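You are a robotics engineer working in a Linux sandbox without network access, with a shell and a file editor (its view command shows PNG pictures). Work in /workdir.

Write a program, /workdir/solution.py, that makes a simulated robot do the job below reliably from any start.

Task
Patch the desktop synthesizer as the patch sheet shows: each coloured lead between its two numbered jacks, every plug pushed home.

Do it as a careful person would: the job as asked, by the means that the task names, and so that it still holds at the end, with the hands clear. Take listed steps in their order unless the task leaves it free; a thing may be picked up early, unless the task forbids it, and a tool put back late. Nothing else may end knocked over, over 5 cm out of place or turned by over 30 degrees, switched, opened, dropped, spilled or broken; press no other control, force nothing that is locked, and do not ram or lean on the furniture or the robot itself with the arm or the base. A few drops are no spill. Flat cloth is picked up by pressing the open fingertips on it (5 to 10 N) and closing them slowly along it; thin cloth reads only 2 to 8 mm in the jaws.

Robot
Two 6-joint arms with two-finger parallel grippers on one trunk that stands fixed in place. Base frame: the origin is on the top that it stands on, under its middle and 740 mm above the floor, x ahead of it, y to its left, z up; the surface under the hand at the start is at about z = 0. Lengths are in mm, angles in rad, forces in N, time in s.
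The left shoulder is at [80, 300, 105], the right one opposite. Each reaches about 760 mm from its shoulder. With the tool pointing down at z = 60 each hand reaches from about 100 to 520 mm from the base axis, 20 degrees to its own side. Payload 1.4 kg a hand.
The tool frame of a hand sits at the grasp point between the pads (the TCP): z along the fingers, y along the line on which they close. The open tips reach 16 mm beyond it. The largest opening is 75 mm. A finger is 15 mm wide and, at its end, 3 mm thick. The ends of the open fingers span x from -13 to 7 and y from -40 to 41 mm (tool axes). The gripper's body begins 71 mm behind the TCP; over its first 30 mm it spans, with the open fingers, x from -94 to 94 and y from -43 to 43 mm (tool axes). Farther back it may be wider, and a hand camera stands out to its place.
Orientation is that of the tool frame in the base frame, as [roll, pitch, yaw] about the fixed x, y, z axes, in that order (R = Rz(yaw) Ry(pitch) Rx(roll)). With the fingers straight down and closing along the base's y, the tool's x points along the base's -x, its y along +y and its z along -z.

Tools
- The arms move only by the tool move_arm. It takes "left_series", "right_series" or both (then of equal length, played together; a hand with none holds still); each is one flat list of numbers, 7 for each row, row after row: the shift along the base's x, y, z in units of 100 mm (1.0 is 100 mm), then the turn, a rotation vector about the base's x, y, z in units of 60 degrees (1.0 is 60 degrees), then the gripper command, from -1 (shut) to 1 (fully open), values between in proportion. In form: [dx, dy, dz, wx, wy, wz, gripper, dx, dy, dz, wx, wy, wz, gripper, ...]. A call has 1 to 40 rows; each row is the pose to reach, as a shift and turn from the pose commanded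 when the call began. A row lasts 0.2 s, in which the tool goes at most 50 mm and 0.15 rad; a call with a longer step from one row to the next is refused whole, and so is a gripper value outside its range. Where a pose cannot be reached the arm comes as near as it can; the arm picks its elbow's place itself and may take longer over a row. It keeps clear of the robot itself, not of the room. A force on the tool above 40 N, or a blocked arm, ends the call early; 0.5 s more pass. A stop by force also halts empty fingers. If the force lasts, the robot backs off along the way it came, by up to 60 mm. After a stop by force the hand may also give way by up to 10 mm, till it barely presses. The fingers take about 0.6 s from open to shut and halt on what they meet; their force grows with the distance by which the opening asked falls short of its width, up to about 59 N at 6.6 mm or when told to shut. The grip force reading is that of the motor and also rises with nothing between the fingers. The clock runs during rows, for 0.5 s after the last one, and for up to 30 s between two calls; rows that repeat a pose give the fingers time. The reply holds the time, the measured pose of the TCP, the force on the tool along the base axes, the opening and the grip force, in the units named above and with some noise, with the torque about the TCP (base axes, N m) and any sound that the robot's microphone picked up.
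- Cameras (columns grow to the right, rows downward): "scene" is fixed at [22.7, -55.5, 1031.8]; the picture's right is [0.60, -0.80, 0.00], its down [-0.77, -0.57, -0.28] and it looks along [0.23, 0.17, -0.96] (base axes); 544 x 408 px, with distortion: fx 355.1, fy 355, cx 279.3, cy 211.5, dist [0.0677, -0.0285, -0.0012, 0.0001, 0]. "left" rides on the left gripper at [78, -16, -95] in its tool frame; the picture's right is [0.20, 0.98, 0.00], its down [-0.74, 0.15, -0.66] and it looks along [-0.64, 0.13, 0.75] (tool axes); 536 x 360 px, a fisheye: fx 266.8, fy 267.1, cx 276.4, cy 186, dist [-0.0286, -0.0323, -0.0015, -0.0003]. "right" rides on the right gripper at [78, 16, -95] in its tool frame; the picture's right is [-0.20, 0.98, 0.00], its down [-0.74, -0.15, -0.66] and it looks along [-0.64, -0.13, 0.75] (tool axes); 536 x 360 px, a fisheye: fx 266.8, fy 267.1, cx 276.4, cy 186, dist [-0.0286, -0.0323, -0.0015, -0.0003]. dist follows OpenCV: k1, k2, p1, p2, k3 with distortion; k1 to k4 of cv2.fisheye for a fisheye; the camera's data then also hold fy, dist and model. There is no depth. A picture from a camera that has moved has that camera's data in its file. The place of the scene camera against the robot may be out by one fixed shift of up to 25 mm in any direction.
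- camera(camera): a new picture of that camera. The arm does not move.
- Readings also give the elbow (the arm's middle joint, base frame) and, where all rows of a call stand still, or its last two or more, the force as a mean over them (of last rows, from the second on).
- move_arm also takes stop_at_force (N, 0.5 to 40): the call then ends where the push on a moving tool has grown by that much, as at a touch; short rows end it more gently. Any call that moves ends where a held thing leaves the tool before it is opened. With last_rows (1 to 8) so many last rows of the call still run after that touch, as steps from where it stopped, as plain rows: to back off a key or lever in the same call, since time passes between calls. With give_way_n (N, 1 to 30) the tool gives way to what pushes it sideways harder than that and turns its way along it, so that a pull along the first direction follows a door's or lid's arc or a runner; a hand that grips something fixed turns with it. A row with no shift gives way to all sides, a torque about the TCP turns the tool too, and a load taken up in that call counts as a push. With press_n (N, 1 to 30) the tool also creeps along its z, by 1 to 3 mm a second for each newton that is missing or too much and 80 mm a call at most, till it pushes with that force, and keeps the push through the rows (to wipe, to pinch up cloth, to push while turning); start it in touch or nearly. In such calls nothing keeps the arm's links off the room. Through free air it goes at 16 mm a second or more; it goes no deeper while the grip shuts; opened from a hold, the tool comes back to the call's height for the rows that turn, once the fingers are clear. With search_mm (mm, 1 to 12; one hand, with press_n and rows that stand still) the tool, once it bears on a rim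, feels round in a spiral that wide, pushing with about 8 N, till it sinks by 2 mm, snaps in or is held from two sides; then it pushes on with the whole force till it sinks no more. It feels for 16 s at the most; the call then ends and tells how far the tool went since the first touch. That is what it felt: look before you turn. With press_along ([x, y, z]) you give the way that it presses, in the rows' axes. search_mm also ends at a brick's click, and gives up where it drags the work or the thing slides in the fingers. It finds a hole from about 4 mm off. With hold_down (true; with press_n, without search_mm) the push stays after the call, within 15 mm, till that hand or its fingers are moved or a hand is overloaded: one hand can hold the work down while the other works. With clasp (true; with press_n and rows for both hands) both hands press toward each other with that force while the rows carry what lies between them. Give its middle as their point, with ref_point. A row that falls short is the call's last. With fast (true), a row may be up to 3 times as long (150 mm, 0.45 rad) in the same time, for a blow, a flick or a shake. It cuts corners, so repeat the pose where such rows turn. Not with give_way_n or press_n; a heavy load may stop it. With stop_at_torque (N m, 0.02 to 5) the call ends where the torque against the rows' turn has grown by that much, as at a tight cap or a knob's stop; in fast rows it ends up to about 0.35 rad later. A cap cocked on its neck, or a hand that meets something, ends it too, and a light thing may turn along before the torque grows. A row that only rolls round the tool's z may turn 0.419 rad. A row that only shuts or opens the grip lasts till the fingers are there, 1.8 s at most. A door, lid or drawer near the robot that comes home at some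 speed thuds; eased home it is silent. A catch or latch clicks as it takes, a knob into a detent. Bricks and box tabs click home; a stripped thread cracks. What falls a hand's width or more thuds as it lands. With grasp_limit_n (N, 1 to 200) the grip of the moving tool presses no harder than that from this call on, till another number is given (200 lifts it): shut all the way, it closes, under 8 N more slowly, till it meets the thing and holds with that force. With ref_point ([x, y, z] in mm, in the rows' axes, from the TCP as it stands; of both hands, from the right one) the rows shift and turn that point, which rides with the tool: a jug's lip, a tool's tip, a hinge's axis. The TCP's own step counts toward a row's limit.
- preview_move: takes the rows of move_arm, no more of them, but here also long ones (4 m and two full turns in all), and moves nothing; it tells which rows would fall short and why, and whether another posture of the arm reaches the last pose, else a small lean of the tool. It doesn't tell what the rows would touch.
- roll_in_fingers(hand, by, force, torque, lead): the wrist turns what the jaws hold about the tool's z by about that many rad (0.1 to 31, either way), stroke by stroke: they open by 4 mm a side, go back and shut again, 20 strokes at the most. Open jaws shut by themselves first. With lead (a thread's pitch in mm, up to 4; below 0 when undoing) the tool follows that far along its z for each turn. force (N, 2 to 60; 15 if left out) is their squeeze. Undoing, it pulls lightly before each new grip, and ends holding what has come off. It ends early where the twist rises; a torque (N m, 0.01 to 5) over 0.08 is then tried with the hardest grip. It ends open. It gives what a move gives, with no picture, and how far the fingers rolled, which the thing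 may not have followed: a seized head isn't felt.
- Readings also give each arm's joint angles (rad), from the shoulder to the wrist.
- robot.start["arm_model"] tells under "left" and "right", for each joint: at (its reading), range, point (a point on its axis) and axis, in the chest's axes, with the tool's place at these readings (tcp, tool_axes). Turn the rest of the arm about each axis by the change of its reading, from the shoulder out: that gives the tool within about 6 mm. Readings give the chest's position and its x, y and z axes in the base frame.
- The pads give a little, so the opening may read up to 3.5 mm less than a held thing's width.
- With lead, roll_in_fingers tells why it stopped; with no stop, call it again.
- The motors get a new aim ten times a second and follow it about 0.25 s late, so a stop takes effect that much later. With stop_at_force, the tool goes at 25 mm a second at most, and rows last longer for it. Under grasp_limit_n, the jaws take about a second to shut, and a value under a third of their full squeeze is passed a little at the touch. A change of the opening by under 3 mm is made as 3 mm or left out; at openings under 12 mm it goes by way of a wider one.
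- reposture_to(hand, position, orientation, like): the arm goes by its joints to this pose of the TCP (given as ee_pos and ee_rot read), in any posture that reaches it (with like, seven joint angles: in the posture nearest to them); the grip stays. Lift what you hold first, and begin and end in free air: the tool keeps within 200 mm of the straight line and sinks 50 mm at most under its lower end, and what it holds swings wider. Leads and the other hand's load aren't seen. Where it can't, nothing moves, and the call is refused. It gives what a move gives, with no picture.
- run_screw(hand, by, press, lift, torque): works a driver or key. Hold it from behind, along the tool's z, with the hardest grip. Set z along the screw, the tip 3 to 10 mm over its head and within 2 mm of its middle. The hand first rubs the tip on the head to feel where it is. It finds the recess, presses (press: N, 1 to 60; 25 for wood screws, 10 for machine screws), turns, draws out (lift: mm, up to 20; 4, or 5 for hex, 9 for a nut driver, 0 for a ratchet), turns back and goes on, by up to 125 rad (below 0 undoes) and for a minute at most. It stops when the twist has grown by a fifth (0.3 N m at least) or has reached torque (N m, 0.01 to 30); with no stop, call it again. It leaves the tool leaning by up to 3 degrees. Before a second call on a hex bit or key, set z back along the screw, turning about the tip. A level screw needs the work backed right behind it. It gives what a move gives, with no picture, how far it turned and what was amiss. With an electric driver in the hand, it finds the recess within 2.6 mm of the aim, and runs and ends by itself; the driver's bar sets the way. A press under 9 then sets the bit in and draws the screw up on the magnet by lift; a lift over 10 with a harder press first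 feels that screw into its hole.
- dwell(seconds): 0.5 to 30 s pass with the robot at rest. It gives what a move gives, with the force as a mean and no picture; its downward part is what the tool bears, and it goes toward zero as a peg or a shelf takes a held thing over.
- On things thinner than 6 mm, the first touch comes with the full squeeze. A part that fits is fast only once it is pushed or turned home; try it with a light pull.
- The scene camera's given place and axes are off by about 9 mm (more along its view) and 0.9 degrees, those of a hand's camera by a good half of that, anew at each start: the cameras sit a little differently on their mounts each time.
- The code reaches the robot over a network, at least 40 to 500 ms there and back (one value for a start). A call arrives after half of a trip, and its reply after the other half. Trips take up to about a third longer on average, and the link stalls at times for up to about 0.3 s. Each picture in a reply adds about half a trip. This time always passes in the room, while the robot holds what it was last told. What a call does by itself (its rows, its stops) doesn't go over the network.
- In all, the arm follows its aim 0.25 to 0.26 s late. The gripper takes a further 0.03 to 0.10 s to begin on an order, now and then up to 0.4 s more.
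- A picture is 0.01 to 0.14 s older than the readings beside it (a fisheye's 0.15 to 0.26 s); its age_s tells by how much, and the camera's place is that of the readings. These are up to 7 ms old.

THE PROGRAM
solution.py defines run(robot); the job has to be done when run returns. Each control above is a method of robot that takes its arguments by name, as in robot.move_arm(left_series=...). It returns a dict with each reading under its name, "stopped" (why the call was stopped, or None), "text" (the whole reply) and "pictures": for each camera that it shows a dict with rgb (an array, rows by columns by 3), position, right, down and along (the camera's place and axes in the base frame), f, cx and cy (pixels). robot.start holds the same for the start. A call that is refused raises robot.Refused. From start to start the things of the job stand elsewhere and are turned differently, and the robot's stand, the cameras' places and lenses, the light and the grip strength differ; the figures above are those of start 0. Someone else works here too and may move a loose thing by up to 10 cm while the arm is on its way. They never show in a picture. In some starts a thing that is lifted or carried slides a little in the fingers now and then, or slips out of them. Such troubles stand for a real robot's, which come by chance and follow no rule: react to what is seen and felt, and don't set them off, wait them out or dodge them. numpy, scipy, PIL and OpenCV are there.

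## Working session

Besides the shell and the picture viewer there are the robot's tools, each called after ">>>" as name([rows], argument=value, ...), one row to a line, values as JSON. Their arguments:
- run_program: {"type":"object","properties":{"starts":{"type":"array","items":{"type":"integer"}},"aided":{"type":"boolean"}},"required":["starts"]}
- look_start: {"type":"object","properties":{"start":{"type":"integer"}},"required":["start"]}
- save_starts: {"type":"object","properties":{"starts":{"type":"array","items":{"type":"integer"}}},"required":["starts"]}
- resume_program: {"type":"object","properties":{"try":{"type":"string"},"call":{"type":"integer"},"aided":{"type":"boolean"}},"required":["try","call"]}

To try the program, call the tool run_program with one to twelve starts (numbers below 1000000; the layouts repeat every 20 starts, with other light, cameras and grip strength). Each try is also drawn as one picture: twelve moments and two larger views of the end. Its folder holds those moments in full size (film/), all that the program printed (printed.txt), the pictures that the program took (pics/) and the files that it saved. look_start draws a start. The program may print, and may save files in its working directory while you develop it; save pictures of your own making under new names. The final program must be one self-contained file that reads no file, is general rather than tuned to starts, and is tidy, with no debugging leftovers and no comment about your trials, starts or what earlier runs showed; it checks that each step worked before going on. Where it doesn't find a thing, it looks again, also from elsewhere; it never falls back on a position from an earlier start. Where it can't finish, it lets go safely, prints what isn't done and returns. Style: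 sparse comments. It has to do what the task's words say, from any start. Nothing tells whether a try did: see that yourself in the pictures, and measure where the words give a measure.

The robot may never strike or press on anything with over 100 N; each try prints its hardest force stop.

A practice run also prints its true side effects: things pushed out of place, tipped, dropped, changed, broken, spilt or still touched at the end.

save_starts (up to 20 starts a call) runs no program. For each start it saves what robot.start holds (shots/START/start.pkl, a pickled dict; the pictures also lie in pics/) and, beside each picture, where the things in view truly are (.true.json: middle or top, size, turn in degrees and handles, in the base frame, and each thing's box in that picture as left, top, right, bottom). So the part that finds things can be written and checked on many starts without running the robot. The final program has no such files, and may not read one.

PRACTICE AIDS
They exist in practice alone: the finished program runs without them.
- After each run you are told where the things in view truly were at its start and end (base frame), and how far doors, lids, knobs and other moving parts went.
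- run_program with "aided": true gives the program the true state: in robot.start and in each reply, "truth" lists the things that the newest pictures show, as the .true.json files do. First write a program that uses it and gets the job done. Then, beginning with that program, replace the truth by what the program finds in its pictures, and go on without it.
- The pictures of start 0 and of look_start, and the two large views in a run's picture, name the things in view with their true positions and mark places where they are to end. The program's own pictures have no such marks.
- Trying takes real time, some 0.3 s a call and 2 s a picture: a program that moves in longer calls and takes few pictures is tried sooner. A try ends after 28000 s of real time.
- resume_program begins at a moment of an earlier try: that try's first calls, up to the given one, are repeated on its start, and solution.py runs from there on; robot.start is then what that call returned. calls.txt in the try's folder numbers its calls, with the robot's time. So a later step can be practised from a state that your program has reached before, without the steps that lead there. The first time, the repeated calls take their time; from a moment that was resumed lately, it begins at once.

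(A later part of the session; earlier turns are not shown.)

```bash
cd /workdir && ls && wc -l p1_core.py p2_vision.py p3_job.py solution.py dbg.py && cat dbg.py && cat build.py
```

```text
__pycache__
a1.py
a2.py
a3.py
a4.py
a5.py
a6.py
build.py
dbg.py
fp.py
kin.py
lib.py
m1.py
m2.py
m3.py
mont.py
off.py
old_p1_018.py
old_p2_017.py
old_p2_018.py
old_p3_013.py
old_p3_014.py
old_p3_017.py
old_p3_018.py
p1_core.py
p2_vision.py
p3_job.py
pics
pk.py
runs
s3.py
sc.py
sets.pkl
sh.py
shots
show.py
solution.py
src.py
start0
t1.py
v
x1.py
x2.py
z.py
   320 p1_core.py
   431 p2_vision.py
   674 p3_job.py
  1425 solution.py
    43 dbg.py
  2893 total
import numpy as np, pickle, cv2, os, time
np.set_printoptions(precision=1,suppress=True,linewidth=200)
N=[0]; CALL=[0]; T=[0.]; ON=os.path.basename(os.getcwd())!='workdir'; LAST={}
def fmt(a): return ' '.join(f'{x:.2f}' if isinstance(x,(float,np.floating)) else str(x) for x in a)
def log(*a):
    s=f'[{T[0]:.1f}] '+fmt(a)
    if ON: open('log.txt','a').write(s+'\n')
    else: print(s)
FAILS=[0]; CAP=(6,1150)
PRESS,LEAD=3.2,1.0
def delay(colour): return 100*(colour=='green' and VARIANT)
VARIANT=0
def over(): return FAILS[0]>=CAP[0] or T[0]>CAP[1]
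def say(*a): log(*a); print(f'[{T[0]:.0f}]',fmt(a)[:70]); FAILS[0]+=a[0]=='SETBACK'
def move(arm,r):
    T[0]=r['t']
    extra=[l for l in r['text'].split('\n') if not any(l.startswith(k) for k in ('t:','left_','right_','chest','left joints','right joints'))]
    log('   mv',arm.side[0],arm.pose[:3,3],'lag',np.degrees(arm.aim-arm.q),'F',arm.force,'w',arm.width,*extra)
def truth(r):
    t=r.get('truth') or []; t=t['things'] if isinstance(t,dict) else t
    return [(x['name'].split()[0],x['centre'],x.get('tilt'),x.get('yaw')) for x in t if 'plug' in x['name']]
def picture(arm,view,pic,tag,reply={}):
    view.n=N[0]; N[0]+=1; log('   pic',view.n,arm.side[0],tag)
    if ON:
        os.makedirs('d',exist_ok=True)
        pickle.dump(dict(pic=pic,q=view.q,pose=view.pose,side=arm.side,tag=tag,tool=arm.pose,mount=arm.mount,offsets=arm.offsets,panel=arm.panel,white=arm.white,t=T[0],truth=truth(reply),width=arm.width),open(f'd/{view.n:03d}.pkl','wb'))
def mark(view,P,col=(0,255,0),pix=False):
    if ON: pickle.dump((view.n,np.asarray(P).reshape(-1,2) if pix else view.project(np.asarray(P,float).reshape(-1,3)),col),open('marks.pkl','ab'))
def dump(name,obj):
    if ON: pickle.dump(obj,open(name+'.pkl','wb'))
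def scene(robot,tag=''):
    r=robot.camera(camera='scene'); n=N[0]; N[0]+=1; log('   pic',n,'s',tag)
    pickle.dump(dict(pic=r['pictures']['scene'],side='scene',tag=tag,t=T[0]),open(f'd/{n:03d}.pkl','wb'))
    if r.get('truth'):
        t=r['truth']; t=t['things'] if isinstance(t,dict) else t
        log('   truth',[(x['name'][:3],x['centre'],x.get('tilt')) for x in t if 'plug' in x['name']])

def begin(robot):
    global VARIANT
    VARIANT=int(robot.start['pictures']['left']['rgb'][::7,::7].sum())%2; log('variant',VARIANT)
def trace(e,S):
    import traceback
    if not isinstance(e,S): log('TRACE',traceback.format_exc())
import sys,re
parts=['p1_core.py','p2_vision.py',sys.argv[2] if len(sys.argv)>2 else 'p3_job.py']
s=''.join(open(p).read() for p in parts)
if len(sys.argv)>1 and sys.argv[1]=='final':
    s='\n'.join(l for l in s.split('\n') if not l.rstrip().endswith('#D'))
    s=re.sub(r"\.look\('[^']*'\)",'.look()',s).replace("look(self, tag='')",'look(self)').replace('Refused as why:','Refused:')
    assert 'dbg' not in s
open('solution.py','w').write(s); open('src.py','w').write(s); compile(s,'s','exec'); print(len(s.split('\n')),'lines')
```

```bash
cd /workdir && cat p3_job.py
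```

```text
def aimed(point, yaw, tilt, distance):
    """The tool pointing at `point` from `distance` away."""
    rotation = pointing(yaw, tilt)
    return frame(rotation, point - distance * rotation[:, 2])


def placed(rotation, part, point):
    """The tool turned by `rotation`, with its point `part` at `point`."""
    return frame(rotation, point - rotation @ part)


def slanted(angle, reach, grip=PAD):
    """A plug in the fingers at this angle to them, with its barrel's face this far from the point `grip`."""
    axis = np.array([np.sin(angle), 0, np.cos(angle)])
    return Plug(grip + reach * axis, axis)


def hand_shell(arm, opening):
    """Points on the outside of the fingers and of the camera, in the tool's frame."""
    points = [[78 + x, y - 16 * arm.outward, z] for x in (-15, 0, 15) for y in (-15, 0, 15) for z in (-92, -125)]
    for up in np.arange(0, 91, 6):
        thickness = min(35, max(3 + 0.2 * up, 0.5 * up - 4.5))
        for x in np.arange(7, -min(94, 8 + 0.95 * up) - 1, -7.5):
            points += [[x, side * (opening / 2 + thickness), 16 - up] for side in (-1, 1)]
    return np.array(points)


def over_panel(points):
    """Whether points in the panel's frame lie within its outline."""
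    return (points[..., 0] > FRONT) & (points[..., 0] < BACK) & (np.abs(points[..., 1]) < CHEEK)


class Load:
    """A plug in the fingers, in the tool's frame."""

    def __init__(self, arm, colour, guess):
        self.arm, self.colour, self.guess, self.plug = arm, colour, guess, guess
        self.views, self.distance = [], None

    @property
    def slant(self):
        return np.arctan2(self.plug.axis[0], self.plug.axis[2])

    @property
    def reach(self):
        return (self.plug.front - PAD) @ self.plug.axis

    @property
    def grip(self):
        return self.plug.at(-self.reach)

    @property
    def ball(self):
        """The middle of the pin's round end.  A touch tells its distance from the camera better than sight."""
        ball, eye = self.plug.at(PIN - PIN_RADIUS), self.arm.mount[:3, 3]
        return ball if self.distance is None else eye + self.distance * unit(ball - eye)

    def touched(self, distance):
        """Take the tip's distance from the camera, as a touch has told it."""
        self.distance = distance
        axis = unit(self.ball - self.grip)
        self.guess = self.plug = Plug(self.ball - (PIN - PIN_RADIUS) * axis, axis)
        dbg.log('   touched slant', float(self.slant / DEG), 'reach', float(self.reach))  #D

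    def see(self, view):
        """Refine the plug's pose, or find it anew if it has moved in the fingers.  Returns how well it shows."""
        if not 10 < self.arm.width < 16:
            raise Setback('the plug slipped out')
        view, across = view.placed(self.arm.mount), np.array([0, 1.0, 0])
        self.views = self.views[-2:] + [view]
        self.plug = fit_plug(self.views, self.guess, across, np.array([3, 1, 1.2, 1.2, 1.2]), self.colour, HELD)
        trust = plug_scores([view], self.plug.front[None], self.plug.axis[None], self.colour, HELD, 1.5)[1][0]
        if trust < 0.75:
            guesses = [self.plug] + [slanted(angle * DEG, 19) for angle in (20, 50, 80, 110)]
            fits = [fit_plug([view], guess, across, np.array([5, 1.2, 3, 9, 2]), self.colour, HELD) for guess in guesses]
            best = max(fits, key=lambda plug: plug.score + 0.08 * (plug is fits[0]))
            dbg.log('   moved?', float(trust), [round(float(plug.score), 2) for plug in fits])  #D
            if best.score > max(trust + 0.2, 0.7):
                self.guess, self.plug, self.views, self.distance, trust = best, best, [view], None, best.score
        dbg.log('   held', 'slant', float(self.slant / DEG), 'side', float(self.plug.axis[1] / DEG), 'reach', float(self.reach), 'grip', self.grip, 'trust', float(trust))  #D
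        return trust


class Patcher:
    OPENING, LIGHT_GRIP = 26.0, 2.5

    def __init__(self, robot):
        self.robot, readings = robot, dict(robot.start)
        self.arms = [Arm(robot, side, readings) for side in ('left', 'right')]
        self.panel = Panel()
        self.patch, self.home = None, set()
        self.load, self.spots, self.phantoms = None, {}, []

    # Getting to know the desk

    def overview(self, arm):
        """A view in which the panel is found beyond doubt, and what `Panel.search` made of it."""
        for x, y in ((275, 90), (275, 180), (250, 0), (330, 60), (220, 120), (330, 200)):
            point = np.array([x, arm.outward * y, PANEL_HEIGHT])
            arm.move(aimed(point, -arm.outward * 20 * DEG, (25 if self.home else 15) * DEG, 150 if self.home else 135))
            view = arm.look('find')
            result = self.panel.search(view)
            if result:
                rings = result[1][result[1] < len(JACKS)]
                if len(rings) >= 10 and {0, 7} <= set(rings % 8) or self.panel.numbers_agree(view, result[0]) >= 4:
                    return view, result
        raise Setback('the synthesizer is not in sight')

    def survey(self, arm):
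        """Calibrate an arm on the panel.  Returns whether enough views agreed."""
        arm.opening, side = 75, arm.outward
        view, result = self.overview(arm)
        views, results, mount = [view], [result], arm.given_mount
        guess = frame(turn([0, 0, heading(result[0][:3, 0])]), np.r_[result[0][:2, 3], PANEL_HEIGHT])

        def fit(tips=None):
            sightings = [(self.panel.places(found), pixels) for _, found, pixels in results]
            return calibrate(arm, views, sightings, guess, mount, tips)

        fit()
        for y, yaw, tilt, distance in ((70, 0, 10, 90), (120, -40, 5, 80), (80, -65, 25, 90), (20, -30, 38, 90),
                                       (120, 25, 20, 80), (140, -10, -8, 50)):
            goal = aimed(into(arm.panel, [0, side * y, 0]), side * yaw * DEG, tilt * DEG, distance)
            if arm.solve(goal) is not None and arm.move(goal):
                view = arm.look('cal')
                result = self.panel.search(view, arm.panel)
                if result:
                    views.append(view)
                    results.append(result)
                    fit()
        tips = fingertip_pixels(views, mount)
        dbg.mark(views[-1], tips if tips is not None else np.zeros((0, 2)), (255, 0, 255), pix=True)  #D
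        if fit(tips) > 1.0 or len(views) < 4:
            return False
        arm.white = arm.white * paper_tint(views, arm.panel)
        if len(self.panel.marks) == len(JACKS):
            tracked = [(view, self.panel.track(view, arm.panel)) for view in views]
            self.panel.learn(*zip(*[(view, result[0]) for view, result in tracked if result]))
        return True

    def read_patch(self, arm):
        for yaw, tilt, distance in ((-20, 62, 170), (-35, 68, 140), (-8, 55, 190), (-25, 72, 110)):
            goal = aimed(into(arm.panel, [BACK + 150, 0, 110]), arm.outward * yaw * DEG, tilt * DEG, distance)
            if self.patch is None and arm.solve(goal) is not None and arm.move(goal):
                self.patch = read_sheet(arm.look('sheet'), arm.panel)
        dbg.log('patch', self.patch)  #D

    def locate(self, arm, view, least=4):
        """The panel's pose in this view, or None; the arm's own idea of it follows."""
        result = self.panel.track(view, arm.panel, least=least)
        if result:
            self.adopt(arm, result)
        return result and result[0]

    def adopt(self, arm, result):
        pose, middle = result[0], self.panel.places(result[1]).mean(0)
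        arm.panel = placed(turn([0, 0, heading(pose[:3, 0])]), middle, into(pose, middle))

    def relocate(self, arm):
        arm.rise(170)
        self.adopt(arm, self.overview(arm)[1])

    def sight(self, arm, panel, tag):
        """A new view from close to the last one, and the panel's pose as far as this view corrects it."""
        view = arm.look(tag)
        result = self.panel.track(view, panel, slack=0.6, least=1)
        return view, result[0] if result else panel

    def overlook(self, arm, x, y):
        """A pose from which the camera looks down on this place, given in the panel's frame."""
        point = into(arm.panel, [x, y, MAT + BARREL_RADIUS])
        distances = (135, 145, 150, 150) if abs(y) > CHEEK + 50 else (175, 175, 190, 200)
        for tilt, distance in zip((3, 12, 25, 38), distances):
            for share in (0, 0.6, 1):
                goal = aimed(point, share * arm.bearing(point), tilt * DEG, distance)
                if arm.solve(goal) is not None:
                    return goal
        return None

    def park(self, arm):
        arm.opening = self.OPENING
        goal = self.overlook(arm, -45, arm.outward * 300)
        if goal is not None:
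            self.travel(arm, goal)

    def travel(self, arm, goal):
        """With the empty hand to `goal`; from over the panel by way of its front, where no leads stand."""
        here = out_of(arm.panel, arm.pose[:3, 3])
        there = out_of(arm.panel, goal[:3, 3])
        way = []
        if abs(here[1]) < CHEEK < abs(there[1]) and self.home:
            point = into(arm.panel, [FRONT - 15, np.sign(there[1]) * (CHEEK + 15), 130])
            way = [frame(pointing(0.3 * arm.bearing(point), 15 * DEG), point)]
        return arm.move(*[pose for pose in way if arm.solve(pose) is not None], goal)

    def sort_leads(self):
        """Pairs of an arm and a colour that lies on its side.

        Leads for the back row come first, since the cords of front plugs arch over it; then those that lie nearest.
        """
        found = {}
        for arm in self.arms:
            view = arm.look('mat')
            for colour in self.patch:
                plugs = [plug for plug in self.loose_plugs(arm, view, colour) if plug.middle[2] < PANEL_HEIGHT - 10][:2]
                if plugs:
                    distance = np.mean([abs(out_of(arm.panel, plug.middle)[1]) for plug in plugs])
                    found.setdefault(colour, []).append((sum(plug.score for plug in plugs), distance, arm.side, arm))
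        leads = []
        for colour, jacks in self.patch.items():
            nearer = self.arms[int(sum(JACKS[jack][1] for jack in jacks) < 0)]
            _, distance, _, arm = max(found.get(colour, [(0, np.inf, '', nearer)]))
            leads.append((-sum(JACKS[jack][0] > 0 for jack in jacks), distance + dbg.delay(colour), colour, arm))
        dbg.log('leads', [(int(min(d, 999)), c, a.side) for _, d, c, a in sorted(leads)])  #D
        return [(arm, colour) for *_, colour, arm in sorted(leads)]

    def room(self, arm, points, plug_height=45):
        """How far these points keep from the synthesizer, its knobs and the plugs that stand in it."""
        boxes = [([FRONT, -CHEEK, -80], [BACK, CHEEK, 0]), ([58, -160, 0], [80, 160, 18])]
        boxes += [(JACKS[jack] - [7, 7, 0], JACKS[jack] + [7, 7, plug_height]) for jack in self.panel.filled]
        low, high = np.array(boxes, float).transpose(1, 0, 2)
        local = out_of(arm.panel, points)[:, None]
        beyond = np.maximum(low - local, local - high)
        return np.min(np.linalg.norm(np.maximum(beyond, 0), axis=-1) + np.minimum(beyond.max(-1), 0))

    # Finding and picking up a plug

    def ground(self, arm, points):
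        """Height of the mats beside the synthesizer, or of the desk before it."""
        return np.where(np.abs(out_of(arm.panel, points)[..., 1]) > CHEEK, PANEL_HEIGHT + MAT, 0)

    def loose_plugs(self, arm, view, colour):
        def floor(points):
            raised = view.eye + (points - view.eye) * (view.eye[2] - PANEL_HEIGHT - 7) / (view.eye[2] - points[..., 2:])
            grazing = np.linalg.norm((points - view.eye)[..., :2], axis=-1) > 1.5 * (view.eye[2] - points[..., 2])
            useless = grazing | (out_of(arm.panel, points)[..., 0] > BACK + 100)
            return np.where(useless, np.nan, np.where(over_panel(out_of(arm.panel, raised)), PANEL_HEIGHT, self.ground(arm, points)))

        known = [into(arm.panel, JACKS[jack] + BARREL / 2 * UP) for jack in self.panel.filled] + self.phantoms
        plugs = []
        for plug in spot_plugs(view, colour, floor):
            on_panel = over_panel(out_of(arm.panel, plug.middle))
            taken = any(np.linalg.norm(np.cross(place - view.eye, unit(plug.middle - view.eye))) < 11 for place in known)
            if plug.score > 0.45: dbg.log('   plug', colour, out_of(arm.panel, plug.middle), int(heading(-plug.axis) / DEG), int(-plug.axis[2] / DEG), float(plug.score), 'taken' * taken)  #D
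            if plug.score > (0.86 if on_panel else 0.7) and not taken:
                plugs.append((on_panel, plug))
        return [plug for _, plug in sorted(plugs, key=lambda pair: pair[0])]

    def find(self, arm, colour):
        """A loose plug.  Of two, the one at the back: its lead then drags the other one least."""
        arm.opening = self.OPENING
        places = [(-45, 300), (-30, 400), (-70, 200), (-30, 90), (60, 300), (-90, -20), (-20, -110)]
        for index, (x, y) in enumerate(places):
            goal = self.overlook(arm, x, arm.outward * y)
            if goal is None or not self.travel(arm, goal):
                continue
            view = arm.look('seek')
            if self.locate(arm, view) is None and index == 0:
                self.relocate(arm)
                self.park(arm)
                view = arm.look('seek')
            plugs = self.loose_plugs(arm, view, colour)
            if plugs:
                alike = [plug for plug in plugs[:2] if abs(plug.middle[2] - plugs[0].middle[2]) < 20
                         and plug.score > plugs[0].score - 0.25]
                return max(alike[:2 - list(self.panel.filled.values()).count(colour)], key=lambda p: p.middle[0])
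        raise Setback('its plug was not found')

    def grasp_pose(self, arm, plug, back):
        """A pose that takes the plug at a handy slant and keeps clear of the synthesizer, and the way out of it."""
        yaw, dip, shell = heading(-plug.axis), -np.arcsin(plug.axis[2]), hand_shell(arm, self.OPENING)
        options = []
        for tilt in np.arange(-25, 31, 4) * DEG:
            slant = (tilt - dip) / DEG + 90
            for roll in np.arange(-36, 37, 4):
                rolled = turn(roll * DEG * plug.axis)
                pose = placed(rolled @ pointing(yaw, tilt), PAD, plug.at(-back))
                squeeze = max(0, 6 - self.room(arm, into(pose, shell)))
                cost = ((slant - 60) / 14) ** 2 + (max(0, slant - 74) / 6) ** 2 + (roll / 13) ** 2 + (squeeze / 2) ** 2
                options.append((cost, pose, rolled @ UP, slant, roll, squeeze))
        for _, pose, out, *info in sorted(options, key=lambda option: option[0])[:120]:
            if arm.solve(pose) is not None and arm.solve(shifted(pose, 38 * out)) is not None:
                dbg.log('   grasp', np.array(info))  #D
                return pose, out
        raise Setback('its plug lies out of reach')

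    def pick(self, arm, colour, plug, back):
< truncated lines 288-395 >
...      dbg.log('   miss', miss, _, np.degrees(arm.strain[3:5]))  #D

    def present(self, arm, load, jack):
        """Carry the plug to the jack and look at it against the blank panel beside it.  Returns the panel's pose."""
        for _ in range(3):
            slant = load.slant
            if not 10 * DEG < slant < 95 * DEG or load.reach < 8 or load.grip[2] > 15:
                break
            yaw, tilt, _ = self.stance(arm, jack, load.ball, slant)
            rotation, shell = pointing(yaw, tilt), np.vstack([hand_shell(arm, 14), load.plug.at(np.arange(-45, 30, 7))])
            sight, inward = unit(rotation @ (arm.mount[:3, 3] - load.ball)), -np.sign(JACKS[jack][1])
            poses = [placed(rotation, load.ball, into(arm.panel, JACKS[jack] + [0, side * 19, 0]) + 16 * sight / sight[2])
                     for side in (inward, -inward)]
            show = max(poses, key=lambda pose: min(self.room(arm, into(shifted(pose, -14 * UP), shell), 70), 8))
            if over_panel(out_of(arm.panel, arm.pose[:3, 3])) and np.linalg.norm(arm.pose[:3, 3] - show[:3, 3]) < 70:
                arm.go(arm.raised(show, 15), show, straight=True, pace=20)
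            else:
                lift = 95 if self.home else 70
                arm.go(arm.raised(arm.pose, max(lift + 55 - arm.pose[2, 3], 10)), arm.raised(show, lift), show)
            view = arm.look('show')
            load.see(view)
            panel = self.locate(arm, view, least=2)
            if panel is None:
                self.relocate(arm)
            elif abs(load.slant - slant) < 12 * DEG:
                return panel
        raise Setback('the plug could not be brought to the jack')

    def gauge(self, arm, load, panel):
        """Touch the panel with the tip to learn just where in the hand it is.  Returns the panel's pose."""
        for beyond in (13, 22):
            self.lower(arm, load.ball, panel, beyond)
            if out_of(panel, into(arm.pose, load.ball))[2] > PIN_RADIUS + 5 - beyond:
                break
        view, panel = self.sight(arm, panel, 'gauge')
        eye, ball = out_of(panel, [view.eye, into(arm.pose, load.ball)])
        dbg.log('   gauge', ball, beyond); dbg.mark(view, [into(arm.pose, load.ball)], (255, 0, 0))  #D
        load.touched((eye[2] - 2.6) / unit(eye - ball)[2])
        if load.slant > 84 * DEG:
            raise Setback('the plug sits too crosswise in the fingers')
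        return panel

    def land(self, arm, load, jack, yaw, tilt, panel):
        """Set the pin's end into the jack's mouth.  Returns the panel's pose."""
        ahead, aside = level(yaw), level(yaw + 90 * DEG)
        target = 0.5 * ahead @ panel[:3, :3]
        for trial in range(5):
            hover = placed(pointing(yaw, tilt), load.ball, into(panel, JACKS[jack] + 10 * UP))
            height = out_of(panel, into(arm.pose, load.ball))[2]
            arm.go(shifted(arm.pose, (14 - height) * UP), shifted(hover, 5 * UP), hover, straight=True, pace=12, free=False)
            view, panel = self.sight(arm, panel, 'hover')
            load.see(view)
            self.line_up(arm, load.ball, panel, JACKS[jack] + target)
            shoulder = self.lower(arm, load.ball, panel, 8)
            dbg.log('   touch', out_of(panel, into(arm.pose, load.ball)) - JACKS[jack], arm.force)  #D
            # Rubbing to and fro drops the tip from the rim into the mouth.
            rubs = [(0, 0)] + [(2.3, 0)] * 2 + [(-2.3, 0)] * 2 + [(2.3, 1)] * 2 + [(-2.3, 1.5)] * 2 + [(0, 2), (0, 2.5)]
            ball = into(arm.pose, load.ball)
            arm.follow([arm.q + 1.5 * shoulder] * len(rubs), free=False,
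                       loads=[(ball, side * aside - back * ahead - 3.5 * UP) for side, back in rubs])
            view, panel = self.sight(arm, panel, 'land')
            eye, ball = out_of(panel, [view.eye, into(arm.pose, load.ball)]) - JACKS[jack]
            sight = unit(ball - eye)
            miss = np.linalg.norm(np.cross(eye + 1.3 * UP, sight))
            dbg.log('landed', load.colour, jack, ball, 'across', eye - (eye @ sight) * sight, float(miss)); dbg.mark(view, [into(panel, JACKS[jack]), into(arm.pose, load.ball)], (255, 0, 0))  #D
            if miss < 1.8 + 0.1 * trial and ball[2] < 1.0 + 0.4 * trial:
                return panel
            distance = (eye[2] - 2.6) / -sight[2]
            if np.linalg.norm((eye + distance * sight)[:2]) > 4.5 and (miss > 3 or ball[2] > 1):
                load.touched(distance)
            target = np.clip(target - 0.5 * ball * [1, 1, 0], -4, 4)
        raise Setback("the pin did not find the jack's mouth")

    def swing_upright(self, arm, grip, jack, goal, lead, panel):
        """With the tip in the jack's mouth, let the plug turn in a light grip while the hand turns to `goal`."""
        hole, normal, start = into(panel, JACKS[jack]), panel[:3, 2], arm.pose
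        lever = into(start, grip) - hole
        arm.grip(0, rows=1, grasp_limit_n=self.LIGHT_GRIP)
        path, loads = [arm.q], []
        for part in np.linspace(0.1, 1, 10):
            way = unit((1 - part) * unit(lever) + part * normal)
            point = hole + np.linalg.norm(lever) * way
            rotation = turn(part * turn_vector(goal @ start[:3, :3].T)) @ start[:3, :3]
            path.append(arm.nearest(placed(rotation, grip, point), path[-1]))
            loads.append((point, lead - np.interp(part, [0.4, 1], [5.5, dbg.PRESS]) * way))
        arm.strain /= 2
        arm.follow(path[1:], free=False, loads=loads)

    def sink(self, arm, grip, colour, jack, goal, lead, panel):
        """Steer the lightly held plug upright till it drops into the jack.

        Returns how proud it stands (None if it has come out) and the panel's pose.
        """
        aside, ahead = goal[:, 1], np.cross(goal[:, 1], UP)
        for step in range(7):
            view, panel = self.sight(arm, panel, 'arc')
            proud = standing_height(view, panel, jack, colour)
            hole, normal = into(panel, JACKS[jack]), panel[:3, 2]
            height = (into(arm.pose, grip) - hole) @ normal
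            astray = into(arm.pose, grip) - hole - height * normal
            dbg.log('   arc', np.array([astray @ ahead, astray @ aside, height]), 'proud', proud, 'lead', float(lead @ ahead))  #D
            if proud is None or arm.width < 10 or astray @ ahead < -14 or proud < height - 29:
                return None, panel
            if proud < 22.7 or step == 6:
                break
            lean = 1.6 * (proud - 23.5) if astray @ ahead > -6 else astray @ ahead + 2
            lead = lead - 0.11 * lean * ahead - 0.15 * (astray @ aside) * aside
            lead = lead * min(1, 2.8 / np.linalg.norm(lead))
            drop, press = (4, 4) if proud < 27 else (1, 3)
            point = hole + (height - drop) * normal
            arm.follow([arm.nearest(placed(goal, grip, point), arm.q)] * 3, free=False,
                       loads=[(point, lead + shake * aside - press * normal) for shake in (1, -1, 0)])
        return proud, panel

    def push(self, arm, grip, jack, panel):
        """Grip firmly and push down the jack's axis, harder and harder, till the plug snaps home."""
        hole, normal = into(panel, JACKS[jack]), panel[:3, 2]
        arm.grip(0, rows=1, grasp_limit_n=30)
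        rotation = arm.pose[:3, :3]
        for force in (7, 13, 18, 23, 28):
            if arm.snapped or arm.width < 10:
                break
            height = (into(arm.pose, grip) - hole) @ normal
            point = hole + max(height - 7, 8) * normal
            q = arm.nearest(placed(rotation, grip, point), arm.q)
            if not arm.follow([q] * 3, free=False, hold=0, loads=[(point, (less - force) * normal) for less in (3, 0, 0)]):
                break
            dbg.log('   push', force, into(arm.pose, grip) - hole, arm.force)  #D
        arm.command([arm.q + arm.sag] * 2)

    def drive_home(self, arm, grip, colour, jack, goal, lead, panel):
        """Bring a lightly held plug from the jack's mouth home.  Returns how proud it stands, or None."""
        arm.snapped = False
        for _ in range(3):
            proud, panel = self.sink(arm, grip, colour, jack, goal, lead, panel)
            if proud is None:
                return None
            self.push(arm, grip, jack, panel)
            if arm.snapped:
                return 0
            arm.grip(0, rows=1, grasp_limit_n=self.LIGHT_GRIP)
        return max(proud, 3)

    def insert(self, arm, load, jack):
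        """Returns how proud the plug stands in the jack, or None."""
        panel = self.gauge(arm, load, self.present(arm, load, jack))
        yaw, first, last = self.stance(arm, jack, load.ball, load.slant)
        panel = self.land(arm, load, jack, yaw, first, panel)
        goal, lead = turn(np.cross(UP, panel[:3, 2])) @ pointing(yaw, last), -dbg.LEAD * level(yaw)
        self.swing_upright(arm, load.grip, jack, goal, lead, panel)
        return self.drive_home(arm, load.grip, load.colour, jack, goal, lead, panel)

    def press_again(self, arm, colour, jack):
        """Take a standing plug afresh near its top and push it.  Returns how proud it stands, or None."""
        yaw, _, tilt = self.stance(arm, jack, slanted(15 * DEG, 20).at(PIN), 15 * DEG)
        goal = pointing(yaw, tilt)
        above = placed(goal, PAD, into(arm.panel, JACKS[jack] + 62 * UP) - 22 * level(yaw))
        arm.go(arm.raised(shifted(above, -25 * level(yaw)), 30), above, pace=20)
        view = arm.look('proud')
        panel = self.locate(arm, view, least=2)
        if panel is None:
            raise Setback('the panel is not where it was')
        proud = standing_height(view, panel, jack, colour)
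        if proud is None or proud < 3:
            return proud
        barrel = JACKS[jack] + (min(proud, 23) + 22) * UP
        arm.go(placed(goal, PAD, into(panel, barrel) + 1.6 * max(proud - 23, 0) * level(yaw)), straight=True, pace=12)
        arm.grip(0, rows=4, grasp_limit_n=self.LIGHT_GRIP)
        if 10 < arm.width < 16:
            self.load = Load(arm, colour, slanted(tilt, 22))
        return self.drive_home(arm, PAD, colour, jack, goal, -0.3 * level(yaw), panel)

    def retreat(self, arm):
        back = -unit(arm.pose[:3, 0] * [-1, -1, 0])
        arm.move(shifted(arm.pose, 30 * UP + 12 * back), arm.raised(shifted(arm.pose, 45 * back), 95),
                 straight=True, pace=25, free=False)

    def connect(self, arm, colour, jack, trial):
        arm.opening = self.OPENING
        if jack in self.panel.filled:
            point = into(arm.panel, JACKS[jack] * [0, 1, 0] + [-67, 0, 125])
            arm.go(arm.raised(arm.pose, 20), frame(pointing(0.3 * arm.bearing(point), 20 * DEG), point))
            proud = self.press_again(arm, colour, jack)
        else:
            plug = self.find(arm, colour)
            dbg.log('PICK', colour, jack, out_of(arm.panel, plug.middle), int(heading(-plug.axis) / DEG), int(-plug.axis[2] / DEG))  #D
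            self.pick(arm, colour, plug, (20, 17, 23)[trial % 3])
            proud = self.insert(arm, self.load, jack)
        if arm.width > 10 and self.load and (proud is None or proud > 15):
            self.panel.filled.pop(jack, None)
            arm.grip(0, rows=1, grasp_limit_n=200)
            arm.move(shifted(arm.pose, 40 * UP), straight=True, pace=12, free=False)
            raise Setback('the plug would not go in')
        # A plug that the fingers slid off may well stand in the jack; the next try will look.
        if proud is None and jack in self.panel.filled:
            del self.panel.filled[jack]
        else:
            self.panel.filled[jack] = colour
        if proud is not None and proud < 3:
            self.home.add(jack)
        self.load = None
        arm.grip(self.OPENING, grasp_limit_n=200)
        arm.look('let')  #D
        self.retreat(arm)
        dbg.log('IN', colour, jack, jack in self.home)  #D

    def persist(self, arm, colour, jack):
        self.phantoms = []
        for trial in range(5):
            if jack in self.home:
                break
            if dbg.over(): raise Setback('cap')  #D
            try:
                self.connect(arm, colour, jack, trial)
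            except Exception as why:
                dbg.trace(why, Setback); dbg.say('SETBACK', colour, jack, why); dbg.scene(self.robot, 'setback')  #D
                self.lay_down(arm)
                if 'panel' in str(why):
                    self.relocate(arm)
                if 'not found' in str(why):
                    break

    def inspect(self, arm):
        """Strike off the jacks on this side that are seen to be empty after all."""
        point = into(arm.panel, [FRONT - 10, arm.outward * 80, 125])
        goal = frame(pointing(0.3 * arm.bearing(point), 12 * DEG), point)
        if arm.solve(goal) is not None and arm.move(goal):
            view = arm.look('inspect')
            panel = self.locate(arm, view)
            for jack, colour in list(self.panel.filled.items()) if panel is not None else []:
                ring = self.panel.match(self.panel.flat(view, panel)[0], JACKS[jack], self.panel.ring)
                dbg.log('   inspect', jack, colour, float(ring), standing_height(view, panel, jack, colour))  #D
                if ring > 0.85 and standing_height(view, panel, jack, colour) is None:
                    del self.panel.filled[jack]
                    self.home.discard(jack)
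        self.park(arm)

    def missing(self):
        return [(colour, jack) for colour, jacks in self.patch.items() for jack in jacks if jack not in self.home]

    def work(self):
        for arm in self.arms:
            arm.move(aimed(np.array([275, arm.outward * 320, 20]), 0, 10 * DEG, 150))
        for arm in self.arms:
            if not any(self.survey(arm) for _ in range(3)):
                raise Setback('the views of the panel do not agree')
            self.read_patch(arm)
            self.park(arm)
        if self.patch is None:
            raise Setback('the patch sheet could not be read')
        leads = self.sort_leads()
        for sweep in range(SWEEPS):
            for arm, colour in leads:
                if sweep == 2:
                    arm = self.arms[arm.outward > 0]
                jacks = [jack for jack in self.patch[colour] if jack not in self.home]
                for jack in sorted(jacks, key=lambda jack: -arm.outward * JACKS[jack][1]):
                    self.persist(arm, colour, jack)
                if jacks:
                    self.park(arm)
                    dbg.scene(self.robot, colour)  #D
            for arm in self.arms:
                self.inspect(arm)
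            if not self.missing():
                break


SWEEPS = 1


def run(robot):
    dbg.begin(robot)  #D
    patcher = Patcher(robot)
    try:
        patcher.work()
    except (Setback, robot.Refused) as why:
        print('Not done:', why)
    if patcher.patch:
        for colour, jack in patcher.missing():
            print(f'Not done: the {colour} lead is not home in jack {jack}')
```

```bash
cd /workdir && sed -n 286,398p p3_job.py
```

```text
    def pick(self, arm, colour, plug, back):
        grasp, out = self.grasp_pose(arm, plug, back)
        arm.go(shifted(grasp, 38 * out))
        view = arm.look('near')
        on_panel = over_panel(out_of(arm.panel, plug.middle)) and plug.middle[2] > PANEL_HEIGHT
        floor = PANEL_HEIGHT if on_panel else self.ground(arm, plug.middle)
        seen = fit_plug([view], plug, np.cross(UP, plug.axis), np.array([4, 4, 5, 5, 5]), colour, floor=floor)
        if seen.score < 0.75:
            others = [other for other in self.loose_plugs(arm, view, colour) if np.linalg.norm(other.middle - plug.middle) < 45]
            seen = max([seen] + others, key=lambda other: other.score)
        dbg.log('   near', seen.middle, int(heading(-seen.axis) / DEG), int(-seen.axis[2] / DEG), float(seen.score))  #D
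        if seen.score < 0.55:
            self.phantoms.append(plug.middle)
            raise Setback('its plug is not where it seemed')
        flat = seen.axis[2] > -0.13
        axis = unit(seen.axis * [1, 1, 0 if flat else 1])
        plug = Plug(rested(view.eye, seen.middle[None], axis[None], floor)[0] + BARREL / 2 * axis, axis)
        self.spots[colour] = plug
        self.locate(arm, view)
        grasp, out = self.grasp_pose(arm, plug, back)
        arm.go(shifted(grasp, 18 * out), straight=True, pace=15)
        arm.move(shifted(grasp, (-9 if flat else -5) * out), straight=True, pace=8, free=False)
        dbg.log('   down', flat, arm.pose[:3, 3] - grasp[:3, 3])  #D
        arm.grip(0, rows=4, grasp_limit_n=200)
        dbg.log('   shut', arm.pose[:3, 3] - grasp[:3, 3], arm.width)  #D
        if not 10 < arm.width < 15.5:
            raise Setback('the grasp missed')
        held = plug.moved(np.linalg.inv(arm.pose))
        grip = PAD - UP * (0 if flat else np.clip(PAD[2] - held.at(-back)[2], 0, 8))
        self.load = Load(arm, colour, slanted(np.arctan2(held.axis[0], held.axis[2]), (held.front - grip) @ held.axis, grip))
        arm.go(arm.raised(shifted(arm.pose, 15 * out), 25), straight=True, pace=25, free=False)
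        if self.load.see(arm.look('held')) < 0.4:
            raise Setback('the fingers hold something else')

    def lay_down(self, arm):
        """Put a held plug back beside the synthesizer, and lift the open hand clear."""
        load, self.load = self.load, None
        if load is not None and 10 < arm.width < 16:
            spot = self.spots[load.colour]
            x, y, _ = out_of(arm.panel, spot.middle)
            if abs(y) < CHEEK + 25:
                x, y = -60, arm.outward * (CHEEK + 80)
            point = into(arm.panel, [x, np.sign(y) * max(abs(y), CHEEK + 65), MAT + BARREL_RADIUS + 4])
            yaw = np.clip(heading(-spot.axis) * arm.outward, -45 * DEG, 0) * arm.outward
            rest = placed(pointing(yaw, -8 * DEG), PAD, point)
            if arm.solve(rest) is not None:
                above = shifted(rest, 50 * UP - 25 * level(yaw))
                arm.rise(170)
                arm.move(arm.raised(above, 70), above, pace=25)
                arm.grip(0, rows=1, grasp_limit_n=5)
                arm.move(rest, straight=True, pace=12, free=False)
        arm.grip(self.OPENING, grasp_limit_n=200)
        arm.rise(150)

    # Plugging in

    def stance(self, arm, jack, ball, slant):
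        """A heading for the hand at this jack, its tilt when the tip lands and its tilt for the push."""
        hole, shell = into(arm.panel, JACKS[jack]), hand_shell(arm, 20)
        sight_line = np.linspace(arm.mount[:3, 3], ball, 16)[:-2]
        options = []
        for yaw in np.arange(-80, 81, 8) * DEG:
            for first in np.clip(slant - np.array([28, 34, 22]) * DEG, 15 * DEG, 44 * DEG):
                landing = placed(pointing(yaw, first), ball, hole)
                for last in np.array([15, 22, 30]) * DEG:
                    push = placed(pointing(yaw, last), PAD, hole + 18 * UP)
                    room = min(self.room(arm, into(pose, shell)) for pose in (landing, push))
                    sight = self.room(arm, into(landing, sight_line), 80)
                    cost = ((yaw - 0.3 * arm.bearing(hole)) / (25 * DEG)) ** 2 + (max(0, 6 - room) / 2) ** 2
                    cost += (max(0, 7 - sight) / 6) ** 2 + abs(slant - 28 * DEG - first) / (12 * DEG) + last / (8 * DEG)
                    options.append((cost, yaw, first, last, landing, push))
        for _, yaw, first, last, landing, push in sorted(options, key=lambda option: option[0]):
            poses = shifted(landing, 25 * UP), shifted(landing, -5 * UP), shifted(push, 35 * UP), shifted(push, -6 * UP)
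            if all(arm.solve(pose, 5 * DEG) is not None for pose in poses):
                dbg.log('stance', np.degrees([yaw, first, last]), float(_))  #D
                return yaw, first, last
        raise Setback('the jack is out of reach')

    def touchdown(self, arm, q, ball, panel):
        """How far the shoulder must turn to bring the tip to the panel, where it lands, and the shoulder's lever."""
        drop = 0.0
        for _ in range(3):
            there = q + drop * np.eye(6)[1]
            point = into(arm.pose_at(there), ball)
            lever = -arm.chain.jacobian(there + arm.offsets, point)[:3, 1] @ panel[:3, 2]
            drop += (out_of(panel, point)[2] - PIN_RADIUS) / lever
        return drop, out_of(panel, into(arm.pose_at(q + drop * np.eye(6)[1]), ball)), lever

    def lower(self, arm, ball, panel, beyond):
        """Lower the shoulder as far as would take the tip `beyond` the panel.  Returns its turn for one millimetre."""
        drop, _, lever = self.touchdown(arm, arm.q, ball, panel)
        shoulder = np.eye(6)[1] / lever
        arm.follow(list(arm.q + np.outer(np.linspace(0.3, 1, 4) * (drop * lever + beyond), shoulder)), free=False)
        return shoulder

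    def line_up(self, arm, ball, panel, target):
        """Trim the wrist till lowering the shoulder alone would land the tip on the target."""
        trims = np.eye(6)[3:5] * 0.01
        for _ in range(7):
            landing = self.touchdown(arm, arm.q, ball, panel)[1]
            miss = (target - landing)[:2]
            if np.linalg.norm(miss) < 0.6:
                break
            effects = np.array([(self.touchdown(arm, arm.q + trim, ball, panel)[1] - landing)[:2] for trim in trims])
            goal = arm.q + np.clip(np.linalg.solve(effects.T, miss), -10, 10) @ trims
            arm.follow([goal], hold=0, free=False)
            short = (goal - arm.q)[3:5]
            arm.strain[3:5] = np.clip(arm.strain[3:5] + 0.6 * short, -4 * DEG, 4 * DEG)
        dbg.log('   miss', miss, _, np.degrees(arm.strain[3:5]))  #D

    def present(self, arm, load, jack):
        """Carry the plug to the jack and look at it against the blank panel beside it.  Returns the panel's pose."""
```

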